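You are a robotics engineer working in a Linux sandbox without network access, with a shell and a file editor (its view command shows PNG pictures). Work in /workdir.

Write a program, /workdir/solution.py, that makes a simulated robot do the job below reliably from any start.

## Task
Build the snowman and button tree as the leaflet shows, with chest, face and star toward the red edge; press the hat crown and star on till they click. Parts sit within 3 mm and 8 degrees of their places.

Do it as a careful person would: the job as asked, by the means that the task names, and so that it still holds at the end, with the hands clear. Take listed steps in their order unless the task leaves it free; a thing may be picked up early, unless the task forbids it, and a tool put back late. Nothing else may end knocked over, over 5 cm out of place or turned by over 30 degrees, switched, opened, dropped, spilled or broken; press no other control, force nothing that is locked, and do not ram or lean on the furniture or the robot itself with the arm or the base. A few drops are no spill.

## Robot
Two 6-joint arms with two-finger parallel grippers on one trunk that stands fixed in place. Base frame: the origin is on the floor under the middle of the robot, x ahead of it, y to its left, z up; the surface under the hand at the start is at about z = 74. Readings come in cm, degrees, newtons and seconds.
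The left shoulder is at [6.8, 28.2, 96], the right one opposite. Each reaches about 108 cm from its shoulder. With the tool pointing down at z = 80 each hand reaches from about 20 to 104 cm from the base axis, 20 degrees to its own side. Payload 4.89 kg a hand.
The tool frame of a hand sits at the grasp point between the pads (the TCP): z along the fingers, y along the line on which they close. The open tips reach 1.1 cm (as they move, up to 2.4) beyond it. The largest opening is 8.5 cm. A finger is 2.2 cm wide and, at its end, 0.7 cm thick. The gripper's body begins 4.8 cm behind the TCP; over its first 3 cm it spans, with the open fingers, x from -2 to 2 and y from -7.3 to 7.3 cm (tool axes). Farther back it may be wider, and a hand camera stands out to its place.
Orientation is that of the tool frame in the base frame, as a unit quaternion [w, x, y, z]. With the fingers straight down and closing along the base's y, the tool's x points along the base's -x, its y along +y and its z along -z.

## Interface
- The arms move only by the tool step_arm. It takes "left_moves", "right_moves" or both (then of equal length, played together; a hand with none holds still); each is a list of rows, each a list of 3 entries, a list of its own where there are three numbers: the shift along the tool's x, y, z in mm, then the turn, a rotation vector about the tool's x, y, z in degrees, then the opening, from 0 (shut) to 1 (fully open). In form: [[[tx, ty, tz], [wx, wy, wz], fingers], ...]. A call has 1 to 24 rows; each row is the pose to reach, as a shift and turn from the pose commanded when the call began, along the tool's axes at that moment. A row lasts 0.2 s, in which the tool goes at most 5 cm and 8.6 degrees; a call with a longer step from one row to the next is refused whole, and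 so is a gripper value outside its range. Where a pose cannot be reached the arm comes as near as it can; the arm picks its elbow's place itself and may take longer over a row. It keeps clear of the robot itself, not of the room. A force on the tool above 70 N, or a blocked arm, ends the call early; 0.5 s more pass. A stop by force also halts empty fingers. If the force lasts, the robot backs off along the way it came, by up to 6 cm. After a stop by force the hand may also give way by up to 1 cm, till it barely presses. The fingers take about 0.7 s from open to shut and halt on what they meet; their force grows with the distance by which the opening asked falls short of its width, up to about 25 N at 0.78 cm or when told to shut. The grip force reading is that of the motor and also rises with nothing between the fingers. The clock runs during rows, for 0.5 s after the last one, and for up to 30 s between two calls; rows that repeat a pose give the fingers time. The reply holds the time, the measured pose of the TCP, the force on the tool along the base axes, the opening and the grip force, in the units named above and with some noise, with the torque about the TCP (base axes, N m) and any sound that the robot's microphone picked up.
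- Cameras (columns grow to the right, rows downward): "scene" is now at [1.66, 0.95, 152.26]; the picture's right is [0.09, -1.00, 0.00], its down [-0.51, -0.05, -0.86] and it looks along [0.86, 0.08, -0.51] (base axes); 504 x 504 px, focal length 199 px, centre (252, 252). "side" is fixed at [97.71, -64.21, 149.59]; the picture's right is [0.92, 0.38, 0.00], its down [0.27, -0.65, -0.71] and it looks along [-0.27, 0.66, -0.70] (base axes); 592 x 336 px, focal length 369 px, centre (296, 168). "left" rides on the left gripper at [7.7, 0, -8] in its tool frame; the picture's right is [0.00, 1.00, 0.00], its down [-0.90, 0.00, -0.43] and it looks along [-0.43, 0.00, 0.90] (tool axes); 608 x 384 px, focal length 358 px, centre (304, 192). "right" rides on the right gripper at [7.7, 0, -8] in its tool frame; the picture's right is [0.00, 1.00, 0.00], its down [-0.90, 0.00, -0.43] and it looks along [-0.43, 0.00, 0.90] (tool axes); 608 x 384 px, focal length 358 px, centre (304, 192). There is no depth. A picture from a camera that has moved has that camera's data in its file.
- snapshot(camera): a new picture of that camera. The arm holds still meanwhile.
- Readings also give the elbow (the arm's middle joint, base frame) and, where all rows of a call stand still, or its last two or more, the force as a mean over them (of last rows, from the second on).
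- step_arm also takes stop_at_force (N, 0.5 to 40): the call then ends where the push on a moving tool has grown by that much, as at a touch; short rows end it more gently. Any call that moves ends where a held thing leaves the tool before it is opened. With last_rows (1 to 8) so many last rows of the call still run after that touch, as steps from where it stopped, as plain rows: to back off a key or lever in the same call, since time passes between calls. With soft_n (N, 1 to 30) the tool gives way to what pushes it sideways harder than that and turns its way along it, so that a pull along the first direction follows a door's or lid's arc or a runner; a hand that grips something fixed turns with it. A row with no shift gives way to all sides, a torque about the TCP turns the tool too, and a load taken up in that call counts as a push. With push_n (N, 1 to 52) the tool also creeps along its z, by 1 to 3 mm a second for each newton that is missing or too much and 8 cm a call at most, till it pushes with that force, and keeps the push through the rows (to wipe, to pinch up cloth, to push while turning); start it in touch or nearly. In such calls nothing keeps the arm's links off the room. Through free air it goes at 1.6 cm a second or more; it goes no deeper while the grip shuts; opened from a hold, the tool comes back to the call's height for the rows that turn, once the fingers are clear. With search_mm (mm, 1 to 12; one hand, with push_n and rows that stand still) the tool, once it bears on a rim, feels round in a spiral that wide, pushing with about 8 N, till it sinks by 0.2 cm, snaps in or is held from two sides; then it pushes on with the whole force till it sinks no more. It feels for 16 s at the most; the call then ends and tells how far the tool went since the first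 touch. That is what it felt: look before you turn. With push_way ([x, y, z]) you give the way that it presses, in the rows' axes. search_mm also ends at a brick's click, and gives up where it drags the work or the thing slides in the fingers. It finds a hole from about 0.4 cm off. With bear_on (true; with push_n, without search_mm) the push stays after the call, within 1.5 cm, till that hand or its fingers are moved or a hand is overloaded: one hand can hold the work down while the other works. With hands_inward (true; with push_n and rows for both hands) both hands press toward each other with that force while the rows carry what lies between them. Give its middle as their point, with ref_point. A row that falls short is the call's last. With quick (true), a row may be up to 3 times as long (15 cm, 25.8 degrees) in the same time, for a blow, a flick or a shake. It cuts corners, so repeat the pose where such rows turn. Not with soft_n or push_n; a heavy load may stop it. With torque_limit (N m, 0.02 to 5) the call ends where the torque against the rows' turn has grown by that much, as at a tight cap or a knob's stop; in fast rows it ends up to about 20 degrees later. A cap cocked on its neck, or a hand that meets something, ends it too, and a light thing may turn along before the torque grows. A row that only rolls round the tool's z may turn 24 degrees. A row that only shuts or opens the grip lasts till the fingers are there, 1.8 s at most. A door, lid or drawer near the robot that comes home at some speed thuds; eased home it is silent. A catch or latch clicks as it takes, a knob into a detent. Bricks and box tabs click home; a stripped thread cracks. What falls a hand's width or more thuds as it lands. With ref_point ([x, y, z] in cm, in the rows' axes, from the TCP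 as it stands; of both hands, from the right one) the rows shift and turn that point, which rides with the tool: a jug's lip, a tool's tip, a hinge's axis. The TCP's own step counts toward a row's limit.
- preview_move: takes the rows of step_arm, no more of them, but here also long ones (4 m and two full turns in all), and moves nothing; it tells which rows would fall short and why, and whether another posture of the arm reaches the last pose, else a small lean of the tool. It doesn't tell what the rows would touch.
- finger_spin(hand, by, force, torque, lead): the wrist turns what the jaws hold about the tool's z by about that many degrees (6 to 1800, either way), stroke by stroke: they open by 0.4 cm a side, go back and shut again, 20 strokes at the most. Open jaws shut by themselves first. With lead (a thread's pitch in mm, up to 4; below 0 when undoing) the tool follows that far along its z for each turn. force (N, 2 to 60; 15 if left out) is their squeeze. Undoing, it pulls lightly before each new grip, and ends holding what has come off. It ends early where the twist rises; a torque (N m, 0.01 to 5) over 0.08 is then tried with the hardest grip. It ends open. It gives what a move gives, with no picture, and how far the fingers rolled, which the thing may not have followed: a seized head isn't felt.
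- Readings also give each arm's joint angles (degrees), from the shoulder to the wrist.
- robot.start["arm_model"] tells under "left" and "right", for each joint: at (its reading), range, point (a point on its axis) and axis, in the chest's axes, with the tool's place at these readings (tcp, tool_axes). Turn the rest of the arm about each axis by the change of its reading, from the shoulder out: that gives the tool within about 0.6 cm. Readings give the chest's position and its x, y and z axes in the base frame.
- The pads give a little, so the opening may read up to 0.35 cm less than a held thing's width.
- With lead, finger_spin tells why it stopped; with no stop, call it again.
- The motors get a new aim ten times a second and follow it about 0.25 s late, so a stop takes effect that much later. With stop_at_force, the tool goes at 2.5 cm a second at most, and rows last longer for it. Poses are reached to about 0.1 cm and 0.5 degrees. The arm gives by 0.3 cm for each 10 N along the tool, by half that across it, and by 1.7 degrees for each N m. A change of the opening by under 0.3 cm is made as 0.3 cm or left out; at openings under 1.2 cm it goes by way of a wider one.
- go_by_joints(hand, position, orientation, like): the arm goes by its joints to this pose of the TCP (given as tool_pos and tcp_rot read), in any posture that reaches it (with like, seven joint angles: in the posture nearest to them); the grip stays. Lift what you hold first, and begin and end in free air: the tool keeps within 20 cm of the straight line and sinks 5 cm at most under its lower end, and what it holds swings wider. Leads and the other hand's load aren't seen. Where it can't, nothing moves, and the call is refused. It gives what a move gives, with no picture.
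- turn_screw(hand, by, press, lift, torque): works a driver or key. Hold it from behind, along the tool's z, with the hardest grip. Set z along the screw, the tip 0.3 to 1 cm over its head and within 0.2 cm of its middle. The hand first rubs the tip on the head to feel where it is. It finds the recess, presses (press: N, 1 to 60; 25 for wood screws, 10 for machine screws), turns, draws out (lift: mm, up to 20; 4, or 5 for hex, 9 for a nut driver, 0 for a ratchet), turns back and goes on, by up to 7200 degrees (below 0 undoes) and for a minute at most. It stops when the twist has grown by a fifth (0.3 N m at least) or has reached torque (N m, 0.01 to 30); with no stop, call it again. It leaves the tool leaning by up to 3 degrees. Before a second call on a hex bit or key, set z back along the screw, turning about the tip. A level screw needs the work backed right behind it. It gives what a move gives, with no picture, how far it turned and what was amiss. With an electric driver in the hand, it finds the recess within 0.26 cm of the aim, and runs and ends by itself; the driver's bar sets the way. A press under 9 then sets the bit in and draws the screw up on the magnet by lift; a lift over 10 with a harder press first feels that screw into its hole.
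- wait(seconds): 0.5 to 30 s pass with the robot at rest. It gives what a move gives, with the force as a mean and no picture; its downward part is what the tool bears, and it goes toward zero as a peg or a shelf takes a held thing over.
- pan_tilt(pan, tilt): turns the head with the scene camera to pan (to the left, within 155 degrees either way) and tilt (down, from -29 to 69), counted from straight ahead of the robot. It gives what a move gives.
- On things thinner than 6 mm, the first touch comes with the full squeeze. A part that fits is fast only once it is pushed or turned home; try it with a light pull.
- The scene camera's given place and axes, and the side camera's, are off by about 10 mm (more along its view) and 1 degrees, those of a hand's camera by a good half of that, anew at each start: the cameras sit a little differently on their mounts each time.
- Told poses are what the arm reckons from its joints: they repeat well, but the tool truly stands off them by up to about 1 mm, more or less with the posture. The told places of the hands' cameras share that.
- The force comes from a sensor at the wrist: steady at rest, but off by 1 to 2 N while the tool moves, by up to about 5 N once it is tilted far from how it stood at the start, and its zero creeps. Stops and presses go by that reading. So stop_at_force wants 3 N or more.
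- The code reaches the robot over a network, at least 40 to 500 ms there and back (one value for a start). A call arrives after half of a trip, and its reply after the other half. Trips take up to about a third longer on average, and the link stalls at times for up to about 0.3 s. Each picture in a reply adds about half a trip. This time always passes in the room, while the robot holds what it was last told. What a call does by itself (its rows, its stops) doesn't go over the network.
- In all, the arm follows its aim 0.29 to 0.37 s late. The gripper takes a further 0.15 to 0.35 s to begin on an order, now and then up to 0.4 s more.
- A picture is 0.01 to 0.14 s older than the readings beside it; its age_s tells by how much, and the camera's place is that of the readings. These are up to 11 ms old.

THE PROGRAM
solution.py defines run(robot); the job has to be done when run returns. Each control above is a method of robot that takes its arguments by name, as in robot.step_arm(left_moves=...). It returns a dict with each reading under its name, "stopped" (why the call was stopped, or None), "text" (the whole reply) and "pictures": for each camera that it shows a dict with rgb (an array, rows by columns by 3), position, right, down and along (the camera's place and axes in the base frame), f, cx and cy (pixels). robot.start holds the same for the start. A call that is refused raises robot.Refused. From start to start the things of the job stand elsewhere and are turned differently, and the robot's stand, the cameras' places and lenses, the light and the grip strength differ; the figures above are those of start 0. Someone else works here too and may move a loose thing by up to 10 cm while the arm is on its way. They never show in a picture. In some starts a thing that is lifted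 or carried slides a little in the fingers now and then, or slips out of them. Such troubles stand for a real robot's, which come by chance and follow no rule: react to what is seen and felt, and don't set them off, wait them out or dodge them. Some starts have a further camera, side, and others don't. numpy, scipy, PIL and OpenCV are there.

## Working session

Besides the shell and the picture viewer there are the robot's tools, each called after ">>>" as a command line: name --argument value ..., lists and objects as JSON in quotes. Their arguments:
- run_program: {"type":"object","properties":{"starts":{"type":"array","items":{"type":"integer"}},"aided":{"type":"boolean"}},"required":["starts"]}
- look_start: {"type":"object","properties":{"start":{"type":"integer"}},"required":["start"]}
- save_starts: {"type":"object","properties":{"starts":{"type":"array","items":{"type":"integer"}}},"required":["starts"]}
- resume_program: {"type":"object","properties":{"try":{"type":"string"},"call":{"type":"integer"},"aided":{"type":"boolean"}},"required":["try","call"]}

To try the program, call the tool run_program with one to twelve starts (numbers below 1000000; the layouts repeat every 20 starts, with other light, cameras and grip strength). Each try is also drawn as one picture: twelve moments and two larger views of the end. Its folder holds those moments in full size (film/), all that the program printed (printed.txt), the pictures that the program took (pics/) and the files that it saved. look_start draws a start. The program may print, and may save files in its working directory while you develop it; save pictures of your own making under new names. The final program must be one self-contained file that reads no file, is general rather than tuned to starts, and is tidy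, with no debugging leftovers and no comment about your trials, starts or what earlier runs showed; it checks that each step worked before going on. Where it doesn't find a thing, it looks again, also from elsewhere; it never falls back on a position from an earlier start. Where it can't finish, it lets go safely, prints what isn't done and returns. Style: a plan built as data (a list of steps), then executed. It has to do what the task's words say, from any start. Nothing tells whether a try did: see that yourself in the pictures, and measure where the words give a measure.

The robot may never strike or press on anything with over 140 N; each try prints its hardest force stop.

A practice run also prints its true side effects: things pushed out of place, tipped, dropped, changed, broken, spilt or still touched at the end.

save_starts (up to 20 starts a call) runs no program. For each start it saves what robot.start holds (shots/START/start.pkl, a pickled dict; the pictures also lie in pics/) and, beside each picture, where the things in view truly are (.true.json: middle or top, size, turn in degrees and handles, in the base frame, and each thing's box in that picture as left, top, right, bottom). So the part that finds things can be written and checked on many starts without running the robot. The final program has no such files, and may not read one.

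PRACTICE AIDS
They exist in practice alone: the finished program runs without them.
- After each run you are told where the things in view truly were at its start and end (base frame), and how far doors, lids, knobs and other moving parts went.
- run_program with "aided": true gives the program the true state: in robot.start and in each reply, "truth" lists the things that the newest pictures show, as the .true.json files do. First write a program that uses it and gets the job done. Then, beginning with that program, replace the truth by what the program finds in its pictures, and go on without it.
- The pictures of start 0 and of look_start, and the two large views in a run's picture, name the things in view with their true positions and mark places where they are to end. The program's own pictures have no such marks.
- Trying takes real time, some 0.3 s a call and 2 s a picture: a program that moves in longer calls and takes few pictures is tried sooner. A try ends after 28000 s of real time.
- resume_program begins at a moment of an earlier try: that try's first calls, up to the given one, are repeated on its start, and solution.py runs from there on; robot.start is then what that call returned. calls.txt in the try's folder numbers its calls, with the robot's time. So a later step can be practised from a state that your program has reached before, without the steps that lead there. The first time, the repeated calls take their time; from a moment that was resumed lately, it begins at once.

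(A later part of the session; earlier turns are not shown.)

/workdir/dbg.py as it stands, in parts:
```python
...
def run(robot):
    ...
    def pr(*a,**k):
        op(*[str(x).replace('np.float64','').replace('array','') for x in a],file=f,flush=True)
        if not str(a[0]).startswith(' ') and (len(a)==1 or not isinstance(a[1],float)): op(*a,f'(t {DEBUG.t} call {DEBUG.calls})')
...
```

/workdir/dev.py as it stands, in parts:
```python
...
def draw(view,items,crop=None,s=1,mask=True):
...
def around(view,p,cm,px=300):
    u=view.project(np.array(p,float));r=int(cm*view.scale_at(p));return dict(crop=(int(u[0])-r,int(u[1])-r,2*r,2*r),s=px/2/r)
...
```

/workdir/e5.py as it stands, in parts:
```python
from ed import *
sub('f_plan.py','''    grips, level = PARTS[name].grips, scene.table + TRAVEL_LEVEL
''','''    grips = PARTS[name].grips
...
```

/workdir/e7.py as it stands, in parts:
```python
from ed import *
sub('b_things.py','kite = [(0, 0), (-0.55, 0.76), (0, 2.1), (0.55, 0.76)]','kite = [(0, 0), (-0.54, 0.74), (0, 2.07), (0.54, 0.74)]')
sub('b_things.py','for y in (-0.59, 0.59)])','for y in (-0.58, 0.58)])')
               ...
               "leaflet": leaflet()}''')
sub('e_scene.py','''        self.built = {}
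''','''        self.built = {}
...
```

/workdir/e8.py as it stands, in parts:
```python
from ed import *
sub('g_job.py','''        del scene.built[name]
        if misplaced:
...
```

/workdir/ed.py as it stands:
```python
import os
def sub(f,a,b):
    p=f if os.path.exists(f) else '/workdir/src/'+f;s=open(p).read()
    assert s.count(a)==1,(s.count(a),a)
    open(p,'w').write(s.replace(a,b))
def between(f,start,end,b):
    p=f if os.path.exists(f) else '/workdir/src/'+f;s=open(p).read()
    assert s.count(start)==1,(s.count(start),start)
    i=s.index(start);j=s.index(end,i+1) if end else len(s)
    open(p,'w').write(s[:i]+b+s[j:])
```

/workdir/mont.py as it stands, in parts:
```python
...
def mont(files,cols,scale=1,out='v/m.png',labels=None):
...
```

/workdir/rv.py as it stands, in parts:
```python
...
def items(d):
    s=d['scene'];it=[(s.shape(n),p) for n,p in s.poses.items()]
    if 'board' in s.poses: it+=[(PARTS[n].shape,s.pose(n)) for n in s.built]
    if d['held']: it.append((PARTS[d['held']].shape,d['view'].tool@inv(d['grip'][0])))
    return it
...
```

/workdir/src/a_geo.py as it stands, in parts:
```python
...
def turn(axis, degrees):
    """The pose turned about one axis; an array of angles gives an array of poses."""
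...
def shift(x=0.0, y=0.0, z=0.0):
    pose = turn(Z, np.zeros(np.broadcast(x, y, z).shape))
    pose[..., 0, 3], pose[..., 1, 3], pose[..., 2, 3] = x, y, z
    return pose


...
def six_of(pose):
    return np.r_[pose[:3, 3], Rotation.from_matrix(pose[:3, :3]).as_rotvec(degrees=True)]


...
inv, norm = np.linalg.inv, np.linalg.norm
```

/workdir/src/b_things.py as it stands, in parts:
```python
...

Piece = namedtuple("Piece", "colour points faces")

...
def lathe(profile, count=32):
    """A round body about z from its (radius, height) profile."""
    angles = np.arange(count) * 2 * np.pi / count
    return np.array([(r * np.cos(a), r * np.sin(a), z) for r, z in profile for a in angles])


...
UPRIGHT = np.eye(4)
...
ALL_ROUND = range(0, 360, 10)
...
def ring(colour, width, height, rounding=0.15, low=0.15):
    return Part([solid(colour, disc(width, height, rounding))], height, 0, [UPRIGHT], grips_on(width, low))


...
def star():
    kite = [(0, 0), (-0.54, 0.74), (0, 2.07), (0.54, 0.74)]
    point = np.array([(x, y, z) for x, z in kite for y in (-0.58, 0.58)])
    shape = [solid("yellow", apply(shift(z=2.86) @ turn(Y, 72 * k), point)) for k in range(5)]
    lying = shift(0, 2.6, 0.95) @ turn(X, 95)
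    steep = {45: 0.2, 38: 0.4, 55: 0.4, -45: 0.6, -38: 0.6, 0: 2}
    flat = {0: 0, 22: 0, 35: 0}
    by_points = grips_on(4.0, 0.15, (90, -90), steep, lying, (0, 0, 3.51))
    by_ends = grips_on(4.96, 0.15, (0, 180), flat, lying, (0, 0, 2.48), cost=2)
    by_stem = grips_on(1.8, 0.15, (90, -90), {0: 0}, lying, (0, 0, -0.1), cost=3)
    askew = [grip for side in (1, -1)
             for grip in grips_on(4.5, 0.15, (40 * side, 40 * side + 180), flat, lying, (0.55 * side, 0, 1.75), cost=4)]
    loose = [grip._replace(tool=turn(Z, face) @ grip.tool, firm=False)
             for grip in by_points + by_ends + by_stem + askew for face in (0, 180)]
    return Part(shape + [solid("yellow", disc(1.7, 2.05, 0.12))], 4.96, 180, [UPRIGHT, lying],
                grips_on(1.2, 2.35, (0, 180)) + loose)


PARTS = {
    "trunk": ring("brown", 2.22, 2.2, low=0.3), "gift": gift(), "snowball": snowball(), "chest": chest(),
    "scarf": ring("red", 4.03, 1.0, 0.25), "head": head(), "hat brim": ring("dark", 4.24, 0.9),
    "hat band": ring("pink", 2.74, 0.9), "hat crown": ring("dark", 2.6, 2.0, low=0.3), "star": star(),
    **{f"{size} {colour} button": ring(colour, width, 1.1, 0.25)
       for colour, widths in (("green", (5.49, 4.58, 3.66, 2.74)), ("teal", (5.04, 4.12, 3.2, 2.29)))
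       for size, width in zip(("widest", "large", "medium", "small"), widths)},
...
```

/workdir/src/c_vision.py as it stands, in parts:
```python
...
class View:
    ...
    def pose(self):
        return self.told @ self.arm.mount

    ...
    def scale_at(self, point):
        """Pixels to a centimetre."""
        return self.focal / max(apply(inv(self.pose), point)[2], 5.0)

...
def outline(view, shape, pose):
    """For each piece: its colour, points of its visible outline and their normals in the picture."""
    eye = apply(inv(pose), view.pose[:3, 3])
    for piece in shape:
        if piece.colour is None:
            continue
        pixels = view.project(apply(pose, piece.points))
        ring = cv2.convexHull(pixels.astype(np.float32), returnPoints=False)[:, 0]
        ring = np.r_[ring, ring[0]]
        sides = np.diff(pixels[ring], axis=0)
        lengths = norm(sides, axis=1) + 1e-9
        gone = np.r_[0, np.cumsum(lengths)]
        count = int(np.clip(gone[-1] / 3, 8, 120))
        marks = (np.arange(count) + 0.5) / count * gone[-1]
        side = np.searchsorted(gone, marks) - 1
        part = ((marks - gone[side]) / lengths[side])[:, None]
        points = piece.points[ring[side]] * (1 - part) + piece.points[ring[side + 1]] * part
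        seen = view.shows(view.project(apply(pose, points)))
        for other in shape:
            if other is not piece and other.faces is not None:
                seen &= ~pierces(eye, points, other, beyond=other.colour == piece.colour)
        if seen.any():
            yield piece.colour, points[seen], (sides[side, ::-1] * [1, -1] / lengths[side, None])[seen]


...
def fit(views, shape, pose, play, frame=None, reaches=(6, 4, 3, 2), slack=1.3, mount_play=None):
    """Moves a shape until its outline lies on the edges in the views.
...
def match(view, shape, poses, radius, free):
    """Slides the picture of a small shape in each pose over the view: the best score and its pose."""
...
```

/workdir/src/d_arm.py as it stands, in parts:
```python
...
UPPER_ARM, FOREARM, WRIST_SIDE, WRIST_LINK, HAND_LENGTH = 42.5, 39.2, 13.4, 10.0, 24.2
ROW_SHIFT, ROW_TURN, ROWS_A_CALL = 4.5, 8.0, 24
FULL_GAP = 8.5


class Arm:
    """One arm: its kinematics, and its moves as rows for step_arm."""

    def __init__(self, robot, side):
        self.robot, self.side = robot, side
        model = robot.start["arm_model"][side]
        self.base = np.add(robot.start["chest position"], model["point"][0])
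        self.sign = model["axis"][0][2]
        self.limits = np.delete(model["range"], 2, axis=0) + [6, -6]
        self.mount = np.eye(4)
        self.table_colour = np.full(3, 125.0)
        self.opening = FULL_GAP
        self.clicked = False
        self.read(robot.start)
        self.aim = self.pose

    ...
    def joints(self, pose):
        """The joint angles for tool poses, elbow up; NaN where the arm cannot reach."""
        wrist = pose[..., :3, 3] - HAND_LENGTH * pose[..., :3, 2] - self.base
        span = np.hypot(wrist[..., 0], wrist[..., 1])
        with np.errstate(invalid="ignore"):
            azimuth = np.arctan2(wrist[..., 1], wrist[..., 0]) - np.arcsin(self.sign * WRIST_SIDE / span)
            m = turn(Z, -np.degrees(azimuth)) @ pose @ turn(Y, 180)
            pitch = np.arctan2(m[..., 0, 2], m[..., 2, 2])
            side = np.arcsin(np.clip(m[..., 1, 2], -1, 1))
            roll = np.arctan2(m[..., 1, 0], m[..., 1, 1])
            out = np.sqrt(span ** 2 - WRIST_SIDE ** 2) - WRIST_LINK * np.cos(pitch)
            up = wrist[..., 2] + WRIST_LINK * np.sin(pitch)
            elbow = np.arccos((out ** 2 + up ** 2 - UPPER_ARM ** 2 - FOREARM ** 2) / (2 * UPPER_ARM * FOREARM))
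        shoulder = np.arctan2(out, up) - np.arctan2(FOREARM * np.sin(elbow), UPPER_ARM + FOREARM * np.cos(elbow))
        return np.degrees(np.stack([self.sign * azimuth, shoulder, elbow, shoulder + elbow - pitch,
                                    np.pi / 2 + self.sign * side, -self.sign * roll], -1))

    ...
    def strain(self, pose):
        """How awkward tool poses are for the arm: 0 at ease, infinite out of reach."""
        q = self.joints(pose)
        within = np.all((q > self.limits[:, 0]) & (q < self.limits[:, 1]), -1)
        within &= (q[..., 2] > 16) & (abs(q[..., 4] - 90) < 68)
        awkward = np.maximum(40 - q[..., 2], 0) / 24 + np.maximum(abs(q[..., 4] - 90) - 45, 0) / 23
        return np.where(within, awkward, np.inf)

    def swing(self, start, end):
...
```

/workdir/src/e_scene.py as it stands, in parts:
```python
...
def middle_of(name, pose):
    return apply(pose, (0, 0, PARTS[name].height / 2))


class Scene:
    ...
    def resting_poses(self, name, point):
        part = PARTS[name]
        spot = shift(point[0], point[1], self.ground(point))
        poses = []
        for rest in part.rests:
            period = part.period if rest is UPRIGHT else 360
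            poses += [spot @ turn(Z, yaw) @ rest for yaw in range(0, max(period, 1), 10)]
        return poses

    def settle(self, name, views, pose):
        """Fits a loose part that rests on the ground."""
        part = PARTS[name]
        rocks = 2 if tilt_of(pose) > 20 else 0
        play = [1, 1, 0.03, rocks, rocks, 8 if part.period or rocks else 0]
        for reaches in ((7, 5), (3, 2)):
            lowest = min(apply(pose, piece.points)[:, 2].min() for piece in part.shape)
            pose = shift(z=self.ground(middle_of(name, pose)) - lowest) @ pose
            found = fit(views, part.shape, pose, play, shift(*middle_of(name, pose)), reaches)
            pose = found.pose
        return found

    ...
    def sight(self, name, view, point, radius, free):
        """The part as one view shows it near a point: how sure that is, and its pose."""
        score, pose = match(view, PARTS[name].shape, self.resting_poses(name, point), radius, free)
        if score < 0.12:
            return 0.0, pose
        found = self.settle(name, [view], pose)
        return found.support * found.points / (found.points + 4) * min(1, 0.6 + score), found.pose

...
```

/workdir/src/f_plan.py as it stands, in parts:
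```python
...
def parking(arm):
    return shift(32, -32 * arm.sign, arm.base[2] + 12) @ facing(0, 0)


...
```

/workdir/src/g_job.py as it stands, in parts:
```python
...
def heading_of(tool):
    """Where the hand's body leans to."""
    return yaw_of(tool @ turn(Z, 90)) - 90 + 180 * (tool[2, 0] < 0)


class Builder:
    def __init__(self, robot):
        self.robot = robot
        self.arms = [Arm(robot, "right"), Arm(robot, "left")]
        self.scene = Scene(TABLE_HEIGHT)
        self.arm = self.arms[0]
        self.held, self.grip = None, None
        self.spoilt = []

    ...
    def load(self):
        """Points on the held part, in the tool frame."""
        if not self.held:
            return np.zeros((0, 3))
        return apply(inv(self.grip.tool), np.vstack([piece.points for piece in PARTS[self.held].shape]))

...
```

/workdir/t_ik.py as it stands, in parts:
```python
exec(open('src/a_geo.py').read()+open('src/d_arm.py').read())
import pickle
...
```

View /workdir/v/a.png

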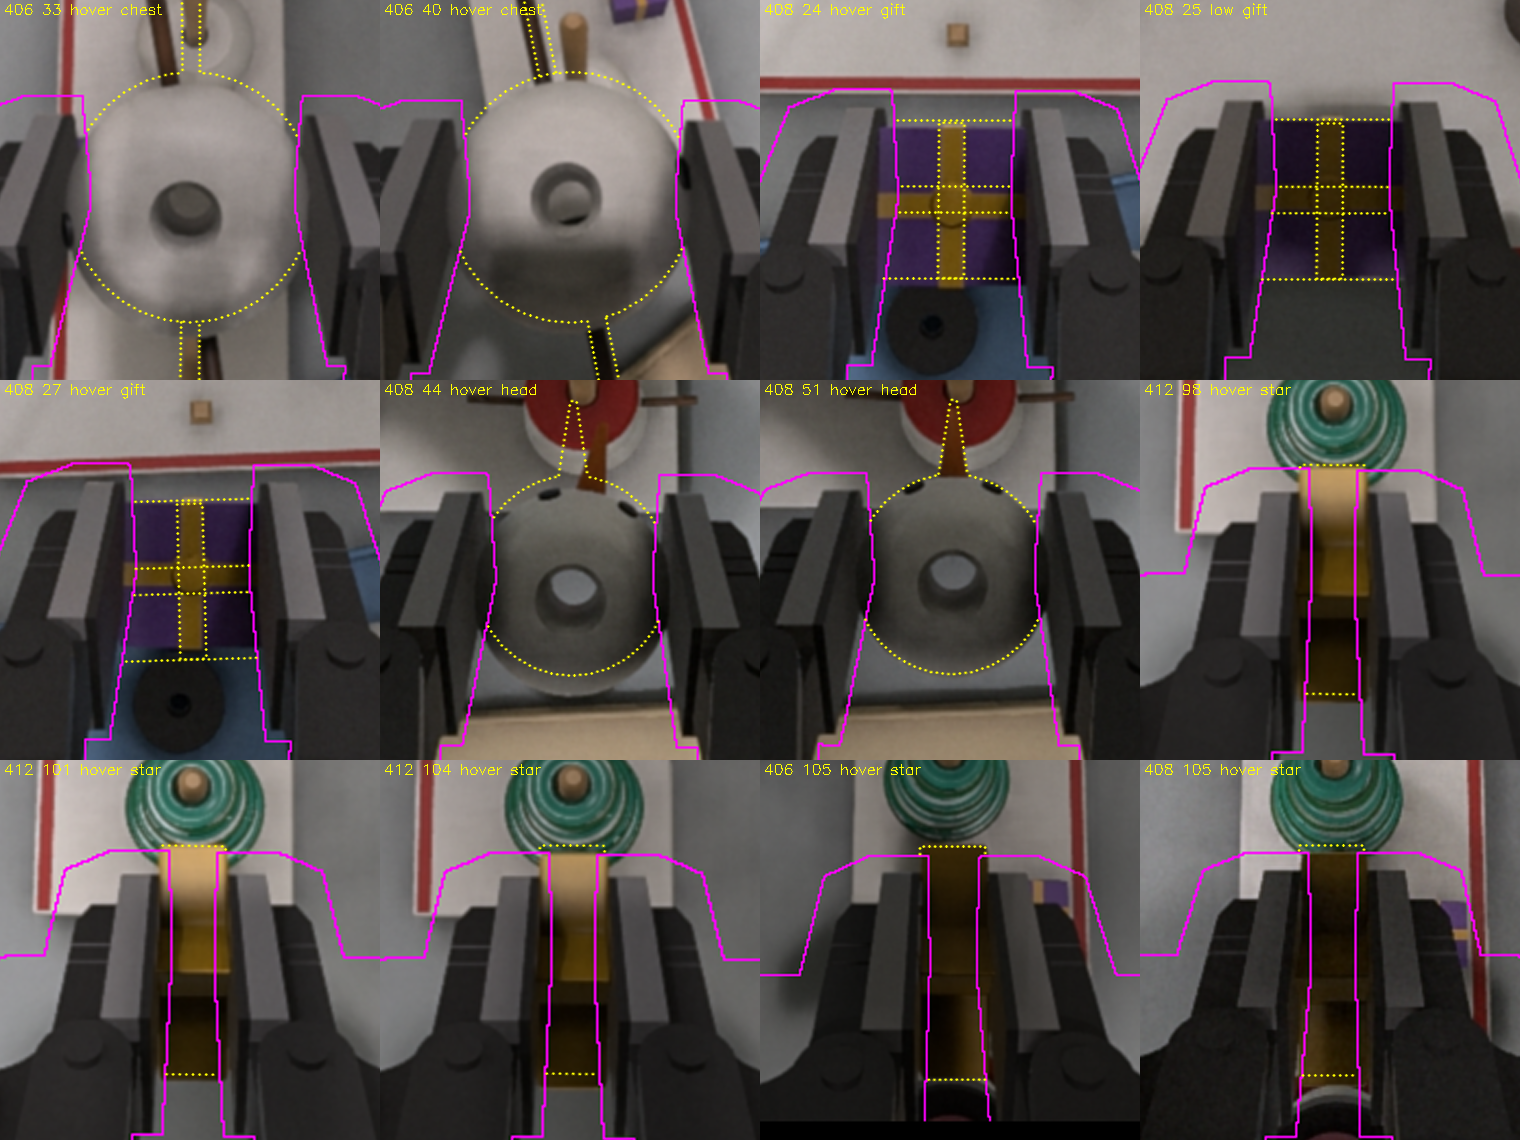

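```bash
cd /workdir && python - <<'E'
from ed import *
sub('d_arm.py','FULL_GAP = 8.5\n','FULL_GAP = 8.5\n# How far ahead and to its side an idle hand waits, and how far the other hand keeps from it.\nPARKED_AT, PARKED_CLEARANCE = 32.0, 22.0\n')
sub('d_arm.py','''        self.clicked = False
        self.read''','''        self.clicked = False
        self.blocked_at = []
        self.read''')
sub('d_arm.py','''        return np.where(within, awkward, np.inf)
''','''        for point in (pose[..., :3, 3], wrist_of(pose)):
            within &= norm(point[..., :2] - [PARKED_AT, PARKED_AT * self.sign], axis=-1) > PARKED_CLEARANCE
        awkward += sum(2 * (norm(wrist_of(pose) - wrist_of(other), axis=-1) < 15) for other in self.blocked_at)
        return np.where(within, awkward, np.inf)
''')
sub('d_arm.py','wrist = pose[..., :3, 3] - HAND_LENGTH * pose[..., :3, 2] - self.base','wrist = wrist_of(pose) - self.base')
sub('d_arm.py','class Arm:','def wrist_of(tool):\n    return tool[..., :3, 3] - HAND_LENGTH * tool[..., :3, 2]\n\n\nclass Arm:')
sub('f_plan.py','shift(32, -32 * arm.sign, arm.base[2] + 12)','shift(PARKED_AT, -PARKED_AT * arm.sign, arm.base[2] + 12)')
sub('g_job.py','''        arm = self.arm
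        leftmost''','''        arm = self.arm
        arm.blocked_at.append(arm.pose)
        leftmost''')
E
cat > t32.py <<'E'
from rv import *
import collections
R=collections.defaultdict(list)
for f in sorted(glob.glob('runs/0[12][51]_*/views.pkl')):
    run=f[5:17]
    if run[:3]=='011': continue
    for d in load(run,lambda d:d['tag'].startswith('look')):
        n=d['tag'][5:];s=d['scene'];v=d['view']
        if n not in s.poses: continue
        c=middle_of(n,s.poses[n]);sure,p=s.sight(n,v,c,2.5,v.free)
        R[n].append((round(sure,2),run[4:],d['k'],(middle_of(n,p)-c).round(2)[:2]))
for n,l in R.items():
    print(n,np.median([x[0] for x in l]),[(x[0],x[1][5:],x[2]) for x in sorted(l,key=lambda x:x[0]) if x[0]<.75])
E
time python t32.py 2>&1 | sed 's/np.float64//g; s/[()]//g'
```

```text
trunk 0.88 [0.0, '400', 18, 0.0, '400', 19, 0.0, '414', 20, 0.0, '414', 21]
gift 0.88 []
snowball 0.96 []
chest 0.95 [0.0, '319', 31, 0.0, '319', 32, 0.22, '406', 37, 0.56, '304', 31, 0.58, '406', 38, 0.59, '307', 31, 0.59, '318', 31, 0.59, '418', 31, 0.61, '318', 32, 0.62, '418', 32]
scarf 0.95 []
head 0.92 [0.0, '303', 41, 0.15, '303', 42, 0.3, '408', 48, 0.69, '408', 49]
hat brim 0.95 [0.0, '316', 45, 0.0, '316', 46]
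hat band 0.93 [0.0, '412', 49, 0.0, '412', 50]
hat crown 0.82 [0.69, '316', 56]
widest green button 0.96 [0.0, '418', 58, 0.0, '418', 59]
widest teal button 0.75 [0.0, '408', 69, 0.0, '408', 70, 0.53, '408', 72, 0.56, '313', 67, 0.58, '406', 67, 0.58, '414', 65, 0.6, '409', 60, 0.62, '409', 59, 0.65, '301', 59, 0.65, '316', 65, 0.65, '400', 64, 0.66, '414', 64, 0.67, '406', 66, 0.69, '400', 65]
large green button 0.96 [0.73, '301', 63]
large teal button 0.88 [0.6, '417', 67, 0.61, '310', 70, 0.62, '315', 89, 0.66, '313', 76, 0.7, '417', 68, 0.72, '316', 77]
medium green button 0.935 [0.0, '302', 74, 0.0, '302', 75]
medium teal button 0.685 [0.0, '301', 77, 0.0, '301', 78, 0.0, '318', 79, 0.0, '318', 80, 0.0, '406', 85, 0.0, '406', 86, 0.47, '319', 79, 0.55, '315', 97, 0.57, '417', 77, 0.58, '303', 87, 0.59, '305', 80, 0.59, '414', 82, 0.59, '417', 76, 0.6, '302', 81, 0.62, '310', 78, 0.62, '418', 81, 0.63, '414', 81, 0.64, '313', 85, 0.67, '313', 86, 0.68, '316', 86, 0.69, '409', 76, 0.7, '301', 75, 0.73, '310', 79, 0.74, '400', 81]
small green button 0.93 []
small teal button 0.88 [0.0, '417', 87, 0.0, '417', 88, 0.53, '412', 88, 0.7, '307', 86, 0.71, '319', 91, 0.71, '406', 96, 0.74, '316', 95]
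star 0.9 [0.0, '418', 96, 0.0, '418', 97]
real	1m18.630s
user	1m16.289s
sys	0m1.243s
```

```bash
cd /workdir && cat > t33.py <<'E'
from rv import *
ims=[];lab=[]
for run,ks in eval(sys.argv[1]):
    for d in load(run,lambda d:d['k'] in ks):
        n=d['tag'][5:];s=d['scene'];v=d['view'];c=middle_of(n,s.poses[n])
        sc,p0=match(v,PARTS[n].shape,s.resting_poses(n,c),2.5,v.free)
        F=s.settle(n,[v],p0)
        ims.append(draw(v,[(PARTS[n].shape,F.pose)],**around(v,middle_of(n,F.pose),3.8,300)));lab.append(f"{run[-3:]} {d['k']} m{sc:.2f} s{F.support:.2f}")
mont(ims,5,1,'v/a.png',lab)
E
python t33.py "[('015_start304',[31]),('015_start307',[31]),('015_start318',[31,32]),('021_start418',[31,81]),('021_start408',[72]),('021_start406',[67]),('021_start414',[65,82]),('021_start417',[67,77]),('015_start319',[79]),('021_start412',[88]),('015_start315',[97])]"
```

```text
(no output)
```

View /workdir/v/a.png

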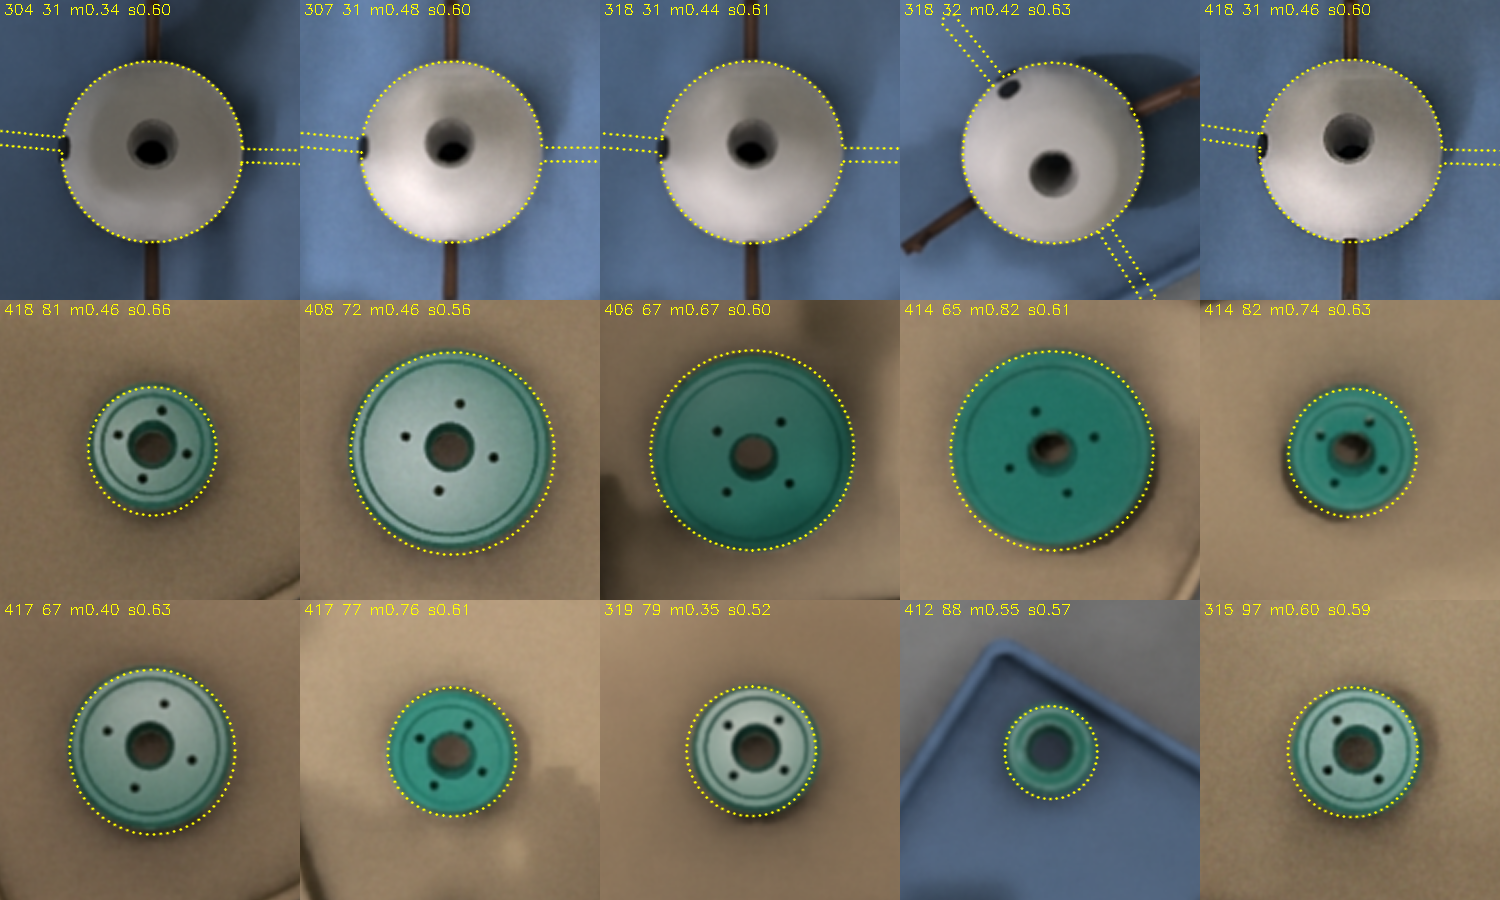

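```bash
cd /workdir && python - <<'E'
import glob,re,collections,json
G=collections.defaultdict(list)
for f in sorted(glob.glob('runs/0[12][51]_*/dbg.txt')):
    n=None
    for l in open(f):
        m=re.match(r'\s+take (.*) (left|right) cost',l)
        if m:n=m[1]
        m=re.match(r'\s+gap ([\d.]+)',l)
        if m:G[n].append(float(m[1]))
import numpy as np
for n,g in G.items(): print(n,np.percentile(g,[0,25,50,75,100]).round(2))
S={}
for f in glob.glob('shots/*/pics/*.true.json')+glob.glob('start0/pics/*.true.json'):
    d=json.load(open(f))
    for t in (d if isinstance(d,list) else d.get('things',[])):
        S.setdefault(t['name'],set()).add(tuple(t.get('size',())))
print({k:list(v)[:3] for k,v in S.items()})
E
cat t23.py
```

```text
trunk [2.15 2.16 2.19 2.2  2.21]
gift [2.58 2.59 2.6  2.6  2.61]
snowball [5.28 5.32 5.36 5.36 5.41]
chest [4.45 4.47 4.48 4.49 4.5 ]
scarf [3.92 3.96 4.   4.   4.01]
head [3.51 3.59 3.6  3.6  3.61]
hat brim [4.1  4.16 4.18 4.2  4.22]
hat band [2.62 2.66 2.68 2.69 2.69]
hat crown [2.55 2.56 2.58 2.6  2.6 ]
widest green button [5.27 5.32 5.36 5.4  5.41]
widest teal button [4.83 4.88 4.91 4.92 4.93]
large green button [4.39 4.44 4.47 4.49 4.5 ]
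large teal button [3.94 3.99 4.02 4.03 4.05]
medium green button [3.52 3.56 3.59 3.6  3.61]
medium teal button [3.07 3.12 3.12 3.13 3.17]
small green button [2.62 2.66 2.68 2.69 2.69]
small teal button [2.2  2.23 2.24 2.24 2.25]
star [1.19 1.2  3.99 4.   4.97]
{'snow board': [(20.0, 11.0, 17.2)], 'large snowball': [(5.4, 5.4, 4.4)], 'snowman chest': [(8.6, 4.5, 3.7)], 'scarf ring': [(4.0, 4.0, 1.0)], 'snowman head': [(3.6, 4.9, 3.0)], 'hat brim': [(4.2, 4.2, 0.9)], 'hat band': [(2.7, 2.7, 0.9)], 'tree trunk': [(2.2, 2.2, 2.2)], 'widest green tree button': [(5.4, 5.4, 1.1)], 'widest teal tree button': [(5.0, 5.0, 1.1)], 'large green tree button': [(4.5, 4.5, 1.1)], 'large teal tree button': [(4.0, 4.0, 1.1)], 'medium green tree button': [(3.6, 3.6, 1.1)], 'medium teal tree button': [(3.2, 3.2, 1.1)], 'small green tree button': [(2.7, 2.7, 1.1)], 'small teal tree button': [(2.2, 2.2, 1.1)]}
from rv import *
runs=[r.split('/')[-1] for r in sorted(glob.glob('runs/015_start*'))]
res={}
for run in runs:
    for d in load(run):
        t=d['tag'].split(' ',1)
        if t[0] not in('look','pregrip','hover'): continue
        t,n=t
        v=d['view'];s=d['scene'];sh=PARTS[n].shape
        if t=='hover': p=v.tool@inv(d['grip'][0])
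        else:
            su,p=s.sight(n,v,middle_of(n,s.pose(n)),2,v.free)
            if su<.45: continue
        f=fit([v],sh,p,[.3,.3,1 ,0,0,4*bool(PARTS[n].period)],None,(6,5,4,4),2)
        dist=apply(inv(v.pose),middle_of(n,p))[2]
        r=np.ptp(sh[0].points[:,0])/2
        res.setdefault(n,{}).setdefault(t,[]).append((f.pose[2,3]-p[2,3],(f.pose[2,3]-p[2,3])/dist*r,f.support))
    del d,v
for n,out in res.items():
    print(f'{n:20s}',*[f'{t} dz {np.median(np.array(o)[:,0]):.2f} dr {np.median(np.array(o)[:,1]):.3f}±{np.std(np.array(o)[:,1]):.3f} s{np.mean(np.array(o)[:,2]):.2f} |' for t,o in out.items()])
```

```bash
cd /workdir && python - <<'E'
from ed import *
sub('e_scene.py','''            period = part.period if rest is UPRIGHT else 360
            poses += [spot @ turn(Z, yaw) @ rest for yaw in range(0, max(period, 1), 10)]
''','''            yaws = range(0, max(part.period, 1), 5) if rest is UPRIGHT else ALL_ROUND
            poses += [spot @ turn(Z, yaw) @ rest for yaw in yaws]
''')
sub('e_scene.py','''        for reaches in ((7, 5), (3, 2)):
''','''        slack = max(0.1 * views[0].scale_at(pose[:3, 3]), 1.3)
        for reaches in ((7, 5), (4, 3)):
''')
sub('e_scene.py','shift(*middle_of(name, pose)), reaches)','shift(*middle_of(name, pose)), reaches, slack)')
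E
cat > t34.py <<'E'
from rv import *
import collections
R=collections.defaultdict(lambda:collections.defaultdict(list))
true=dict(zip([f"{s} {c} button" for s in("widest","large","medium","small") for c in("green","teal")],5.4-.45*np.arange(8)))
for f in sorted(glob.glob('runs/021_*/views.pkl')):
    run=f[5:17]
    for d in load(run,lambda d:'button' in d['tag'] and d['tag'].split()[0] in('look','hover','pregrip')):
        t,n=d['tag'].split(' ',1);s=d['scene'];v=d['view'];keep=PARTS[n]
        for k,(a,r) in enumerate([(1.017,.25),(1.008,.25),(1,.25),(1,.15),(.99,.15)]):
            PARTS[n]=ring(n.split()[1],true[n]*a,1.1,r)
            if t=='hover':
                p=v.tool@inv(d['grip'][0]);su=fit([v],PARTS[n].shape,p,[.3,.2,.03,0,0,0],None,(10,6,4,3),2).support
            else: su,p=s.sight(n,v,middle_of(n,s.poses[n]),2.5,v.free)
            if su>.3:R[n.split()[1]+' '+t][k].append(su)
        PARTS[n]=keep
for n,l in sorted(R.items()): print(n,*[np.percentile(x,[0,10,50]).round(2) for x in l.values()])
E
time python t34.py
```

```text
green hover [0.76 0.97 1.  ] [0.52 0.94 1.  ] [0.62 0.7  0.98] [0.52 0.89 1.  ] [0.57 0.64 0.96]
green look [0.79 0.88 0.94] [0.77 0.88 0.93] [0.72 0.86 0.94] [0.77 0.88 0.93] [0.58 0.74 0.93]
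green pregrip [0.71 0.91 0.96] [0.85 0.94 0.96] [0.81 0.91 0.95] [0.85 0.93 0.96] [0.77 0.82 0.94]
teal hover [0.58 0.97 1.  ] [0.53 0.86 1.  ] [0.57 0.64 0.99] [0.58 0.85 1.  ] [0.53 0.69 0.96]
teal look [0.6  0.67 0.84] [0.61 0.76 0.9 ] [0.74 0.85 0.92] [0.65 0.79 0.9 ] [0.76 0.87 0.92]
teal pregrip [0.8  0.88 0.94] [0.77 0.91 0.94] [0.8  0.92 0.95] [0.77 0.93 0.95] [0.75 0.9  0.95]
real	0m48.935s
user	0m48.273s
sys	0m0.667s
```

```bash
cd /workdir && python - <<'E'
from ed import *
sub('b_things.py','(("green", (5.49, 4.58, 3.66, 2.74)), ("teal", (5.04, 4.12, 3.2, 2.29)))','(("green", (5.45, 4.54, 3.63, 2.72)), ("teal", (4.97, 4.07, 3.16, 2.26)))')
sub('b_things.py','(0, 2.07)','(0, 2.1)')
E
cat > t35.py <<'E'
from rv import *
import collections
R=collections.defaultdict(list)
for f in sorted(glob.glob('runs/0[12][51]_*/views.pkl')):
    run=f[5:17]
    if run[:3]=='011': continue
    for d in load(run,lambda d:d['tag'].split()[0] in('hover','low')):
        n=d['held'];v=d['view'];believed=v.tool@inv(d['grip'][0]);sh=PARTS[n].shape
        frame=shift(*middle_of(n,believed))@turn(Z,heading_of(v.tool))
        tw=4*(PARTS[n].period==360)
        a=fit([v],sh,believed,[.3,.2,0,0,0,tw],frame,(10,6,4,4),2.5)
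        b=fit([v],sh,believed,[.8,.1,0,0,0,tw],frame,(26,16,10,6,4,4),2.5)
        R[n].append([run[-3:],d['k'],*[x for F in(a,b) for x in (F.support,*six_of(inv(frame)@F.pose@inv(believed)@frame)[[0,1,5]])]])
pickle.dump(R,open('v/R.pkl','wb'))
for n,l in R.items():
    A=np.array([x[2:] for x in l]);print(n,'sup',np.percentile(A[:,0],[0,50]).round(2),'x',A[:,1].mean().round(2),A[:,1].std().round(2),'y',A[:,2].mean().round(2),A[:,2].std().round(2))
    for x,a in zip(l,A):
        if a[0]<.7 or abs(a[1])>.25 or abs(a[5]-a[1])>.06 or abs(a[3])>3 or abs(a[7]-a[3])>2: print('    ',x[:2],a[:4],a[4:])
E
time python t35.py
```

```text
trunk sup [0.66 0.99] x 0.1 0.06 y 0.0 0.03
     ['304', 20] [ 0.66  0.13 -0.01 -0.  ] [ 0.66  0.13 -0.01 -0.  ]
     ['406', 20] [ 0.7   0.15  0.   -0.  ] [ 0.7   0.15  0.   -0.  ]
gift sup [0.6  0.83] x 0.02 0.06 y -0.02 0.04
     ['305', 24] [ 0.6   0.12 -0.11 -0.  ] [ 0.63  0.12 -0.11 -0.  ]
     ['310', 26] [ 0.6   0.09 -0.06  0.  ] [ 0.59  0.09 -0.06  0.  ]
     ['310', 27] [ 0.68  0.11 -0.03  0.  ] [ 0.72  0.11 -0.03  0.  ]
     ['406', 25] [ 0.66 -0.01 -0.05  0.  ] [ 0.64 -0.01 -0.04  0.  ]
     ['408', 27] [ 0.66 -0.17 -0.01  0.  ] [ 0.66 -0.17  0.    0.  ]
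     ['412', 24] [ 0.64 -0.01 -0.07  0.  ] [ 0.64 -0.01 -0.07  0.  ]
     ['412', 25] [ 0.65  0.01  0.01 -0.  ] [ 0.65  0.01  0.   -0.  ]
     ['414', 30] [ 0.69 -0.01  0.12  0.  ] [ 0.69 -0.02  0.11  0.  ]
snowball sup [0.77 0.89] x 0.04 0.05 y -0.03 0.03
     ['400', 32] [ 0.85  0.09 -0.01 -0.  ] [ 0.53 -0.38  0.33 -0.  ]
     ['416', 29] [ 0.77 -0.01 -0.09  0.  ] [ 0.57 -0.18  0.35  0.  ]
chest sup [0.58 0.92] x 0.04 0.07 y -0.03 0.06
     ['406', 33] [ 0.58 -0.11  0.19  3.06] [ 0.65 -0.14 -0.1   8.93]
scarf sup [0.97 1.  ] x 0.04 0.06 y -0.03 0.03
head sup [0.6  0.83] x 0.05 0.09 y -0.03 0.03
     ['310', 44] [ 0.8  -0.05 -0.04  0.12] [ 0.65 -0.48  0.27  8.33]
     ['316', 41] [ 0.88 -0.05 -0.05 -0.57] [ 0.63 -0.17 -0.3  -6.46]
     ['408', 44] [ 0.6   0.35  0.01 -0.14] [  0.82   0.35   0.01 -10.02]
hat brim sup [0.95 1.  ] x 0.03 0.06 y -0.03 0.03
hat band sup [0.98 1.  ] x 0.06 0.06 y -0.04 0.03
hat crown sup [0.87 1.  ] x 0.07 0.06 y -0.03 0.03
widest green button sup [0.59 1.  ] x 0.03 0.05 y 0.0 0.03
     ['412', 62] [ 0.64  0.09 -0.07 -0.  ] [ 0.59  0.16  0.   -0.  ]
     ['414', 62] [ 0.59  0.05  0.02 -0.  ] [ 0.74  0.13  0.1  -0.  ]
widest teal button sup [0.67 0.89] x 0.06 0.08 y 0.0 0.02
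     ['305', 61] [ 0.7  -0.    0.02  0.  ] [ 0.69 -0.    0.02  0.  ]
     ['412', 66] [0.81 0.01 0.   0.  ] [0.75 0.23 0.02 0.  ]
     ['414', 67] [0.67 0.11 0.   0.  ] [0.69 0.11 0.   0.  ]
large green button sup [0.71 0.99] x 0.07 0.07 y 0.0 0.02
large teal button sup [0.65 0.99] x 0.05 0.08 y 0.0 0.02
     ['412', 74] [ 0.65  0.04  0.01 -0.  ] [ 0.66  0.04  0.01 -0.  ]
medium green button sup [0.94 1.  ] x 0.07 0.06 y 0.0 0.03
medium teal button sup [0.94 1.  ] x 0.05 0.06 y 0.01 0.02
small green button sup [0.98 1.  ] x 0.08 0.06 y 0.01 0.03
     ['310', 85] [0.98 0.05 0.02 0.  ] [ 0.71 -0.09 -0.17  0.  ]
small teal button sup [0.91 1.  ] x 0.05 0.08 y -0.03 0.03
star sup [0.56 0.97] x 0.05 0.06 y -0.01 0.04
     ['406', 105] [ 0.56  0.02  0.04 -0.  ] [ 0.56  0.02  0.04 -0.  ]
real	0m25.182s
user	0m24.553s
sys	0m0.722s
```

```bash
cd /workdir && python - <<'E'
from ed import *
sub('b_things.py','Piece = namedtuple("Piece", "colour points faces")','# A convex piece of one colour. A hollow one is a hole with that colour round it.\nPiece = namedtuple("Piece", "colour points faces hollow", defaults=[False])')
sub('c_vision.py','''            yield piece.colour, points[seen], (sides[side, ::-1] * [1, -1] / lengths[side, None])[seen]''','''            normals = sides[side, ::-1] * [1, -1] / lengths[side, None]
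            yield piece.colour, points[seen], -normals[seen] if piece.hollow else normals[seen]''')
E
cat > t36.py <<'E'
from rv import *
import collections
R=collections.defaultdict(list);ims=[];lab=[]
for f in sorted(glob.glob('runs/0[12][51]_*/views.pkl')):
    run=f[5:17]
    if run[:3]=='011': continue
    for d in load(run,lambda d:d['tag'].split()[0] in('hover','low') and d['held'] in('snowball','chest','head')):
        n=d['held'];v=d['view'];believed=v.tool@inv(d['grip'][0])
        frame=shift(*middle_of(n,believed))@turn(Z,heading_of(v.tool))
        tw=4*(PARTS[n].period==360)
        for r in(.55,.58,.61):
            sh=PARTS[n].shape+[Piece('white',lathe([(r,PARTS[n].height+.01)]),None,True)]
            a=fit([v],sh,believed,[.3,.2,0,0,0,tw],frame,(10,6,4,4),2.5)
            b=fit([v],sh,believed,[.8,.1,0,0,0,tw],frame,(26,16,10,6,4,4),2.5)
            R[n,r].append([run[-3:],d['k'],*[x for F in(a,b) for x in (F.support,*six_of(inv(frame)@F.pose@inv(believed)@frame)[[0,1,5]])]])
            if r==.58 and run[-3:] in('406','408','416','400'):
                P=max((a,b),key=lambda F:F.support).pose
                ims.append(draw(v,[(sh,P)],**around(v,middle_of(n,P),3.6,300)));lab.append(f"{run[-3:]} {d['k']}")
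for n,l in R.items():
    A=np.array([x[2:] for x in l]);print(n,'sup',np.percentile(A[:,0],[0,50]).round(2),'x',A[:,1].mean().round(2),A[:,1].std().round(2),'y',A[:,2].mean().round(2),A[:,2].std().round(2))
    for x,a in zip(l,A):
        if a[0]<.7 or abs(a[1])>.25 or abs(a[5]-a[1])>.06 or abs(a[3])>3 or abs(a[7]-a[3])>2: print('    ',x[:2],a[:4],a[4:])
mont(ims,5,1,'v/a.png',lab)
E
time python t36.py
```

```text
('snowball', 0.55) sup [0.77 0.89] x 0.04 0.05 y -0.03 0.03
     ['400', 32] [ 0.85  0.09 -0.01 -0.  ] [ 0.53 -0.38  0.33 -0.  ]
     ['416', 29] [ 0.77 -0.01 -0.09  0.  ] [ 0.57 -0.18  0.35  0.  ]
('snowball', 0.58) sup [0.77 0.89] x 0.04 0.05 y -0.03 0.03
     ['400', 32] [ 0.85  0.09 -0.01 -0.  ] [ 0.53 -0.38  0.33 -0.  ]
     ['416', 29] [ 0.77 -0.01 -0.09  0.  ] [ 0.57 -0.18  0.35  0.  ]
('snowball', 0.61) sup [0.77 0.89] x 0.04 0.05 y -0.03 0.03
     ['400', 32] [ 0.85  0.09 -0.01 -0.  ] [ 0.53 -0.38  0.33 -0.  ]
     ['416', 29] [ 0.77 -0.01 -0.09  0.  ] [ 0.57 -0.18  0.35  0.  ]
('chest', 0.55) sup [0.58 0.92] x 0.04 0.07 y -0.03 0.06
     ['406', 33] [ 0.58 -0.11  0.19  3.06] [ 0.65 -0.14 -0.1   8.93]
('chest', 0.58) sup [0.58 0.92] x 0.04 0.07 y -0.03 0.06
     ['406', 33] [ 0.58 -0.11  0.19  3.06] [ 0.65 -0.14 -0.1   8.93]
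('chest', 0.61) sup [0.58 0.92] x 0.04 0.07 y -0.03 0.06
     ['406', 33] [ 0.58 -0.11  0.19  3.06] [ 0.65 -0.14 -0.1   8.93]
('head', 0.55) sup [0.6  0.83] x 0.05 0.09 y -0.03 0.03
     ['310', 44] [ 0.8  -0.05 -0.04  0.12] [ 0.65 -0.48  0.27  8.33]
     ['316', 41] [ 0.88 -0.05 -0.05 -0.57] [ 0.63 -0.17 -0.3  -6.46]
     ['408', 44] [ 0.6   0.35  0.01 -0.14] [  0.82   0.35   0.01 -10.02]
('head', 0.58) sup [0.6  0.83] x 0.05 0.09 y -0.03 0.03
     ['310', 44] [ 0.8  -0.05 -0.04  0.12] [ 0.65 -0.48  0.27  8.33]
     ['316', 41] [ 0.88 -0.05 -0.05 -0.57] [ 0.63 -0.17 -0.3  -6.46]
     ['408', 44] [ 0.6   0.35  0.01 -0.14] [  0.82   0.35   0.01 -10.02]
('head', 0.61) sup [0.6  0.83] x 0.05 0.09 y -0.03 0.03
     ['310', 44] [ 0.8  -0.05 -0.04  0.12] [ 0.65 -0.48  0.27  8.33]
     ['316', 41] [ 0.88 -0.05 -0.05 -0.57] [ 0.63 -0.17 -0.3  -6.46]
     ['408', 44] [ 0.6   0.35  0.01 -0.14] [  0.82   0.35   0.01 -10.02]
real	0m17.068s
user	0m16.601s
sys	0m0.599s
```

View /workdir/v/a.png

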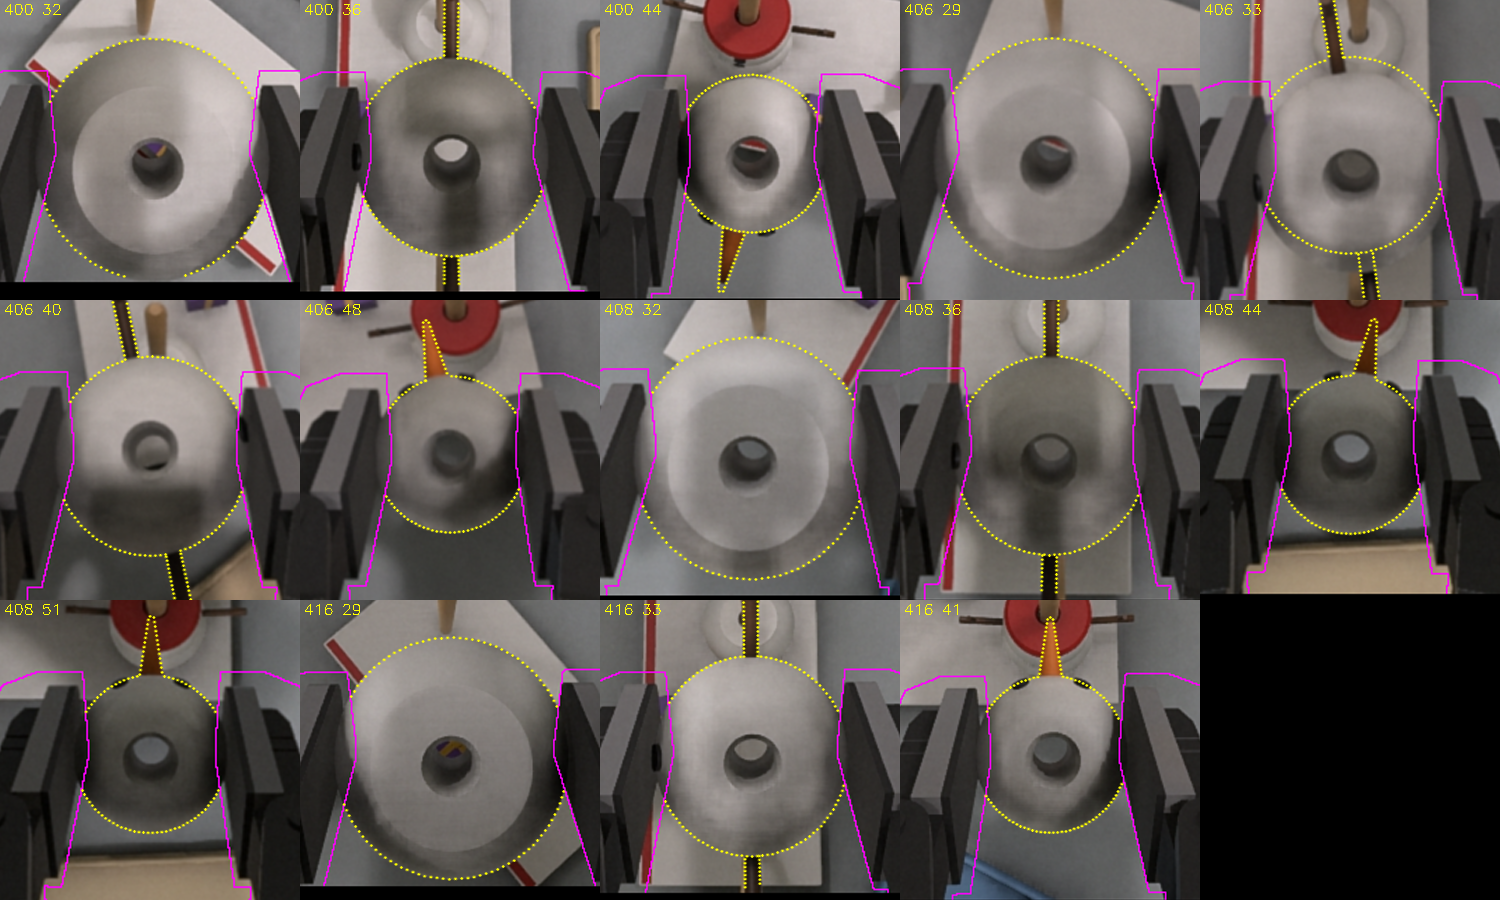

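```bash
cd /workdir && python - <<'E'
from ed import *
sub('c_vision.py','beyond=other.colour == piece.colour)','beyond=other.colour == piece.colour and not piece.hollow)')
E
python t36.py
```

```text
('snowball', 0.55) sup [0.75 0.86] x 0.04 0.05 y -0.04 0.04
('snowball', 0.58) sup [0.79 0.87] x 0.05 0.05 y -0.04 0.03
('snowball', 0.61) sup [0.73 0.86] x 0.05 0.05 y -0.03 0.03
('chest', 0.55) sup [0.7 0.9] x 0.05 0.07 y -0.04 0.03
     ['406', 33] [ 0.7   0.23 -0.01  0.03] [ 0.87  0.22 -0.04  8.84]
('chest', 0.58) sup [0.54 0.91] x 0.05 0.06 y -0.03 0.03
     ['406', 33] [ 0.54  0.1   0.03 -0.1 ] [ 0.86  0.23 -0.05  8.8 ]
('chest', 0.61) sup [0.57 0.91] x 0.05 0.06 y -0.03 0.04
     ['406', 33] [ 0.57 -0.09  0.06 -0.7 ] [ 0.87  0.26 -0.04  8.82]
('head', 0.55) sup [0.59 0.82] x 0.04 0.09 y -0.03 0.03
     ['408', 44] [0.59 0.35 0.   0.41] [  0.73   0.35   0.01 -10.11]
('head', 0.58) sup [0.66 0.83] x 0.04 0.08 y -0.04 0.03
     ['408', 44] [0.66 0.35 0.01 0.15] [  0.78   0.35   0.01 -10.13]
('head', 0.61) sup [0.67 0.84] x 0.05 0.08 y -0.04 0.03
     ['408', 44] [ 0.67  0.35  0.01 -0.06] [  0.8    0.35   0.01 -10.12]
```

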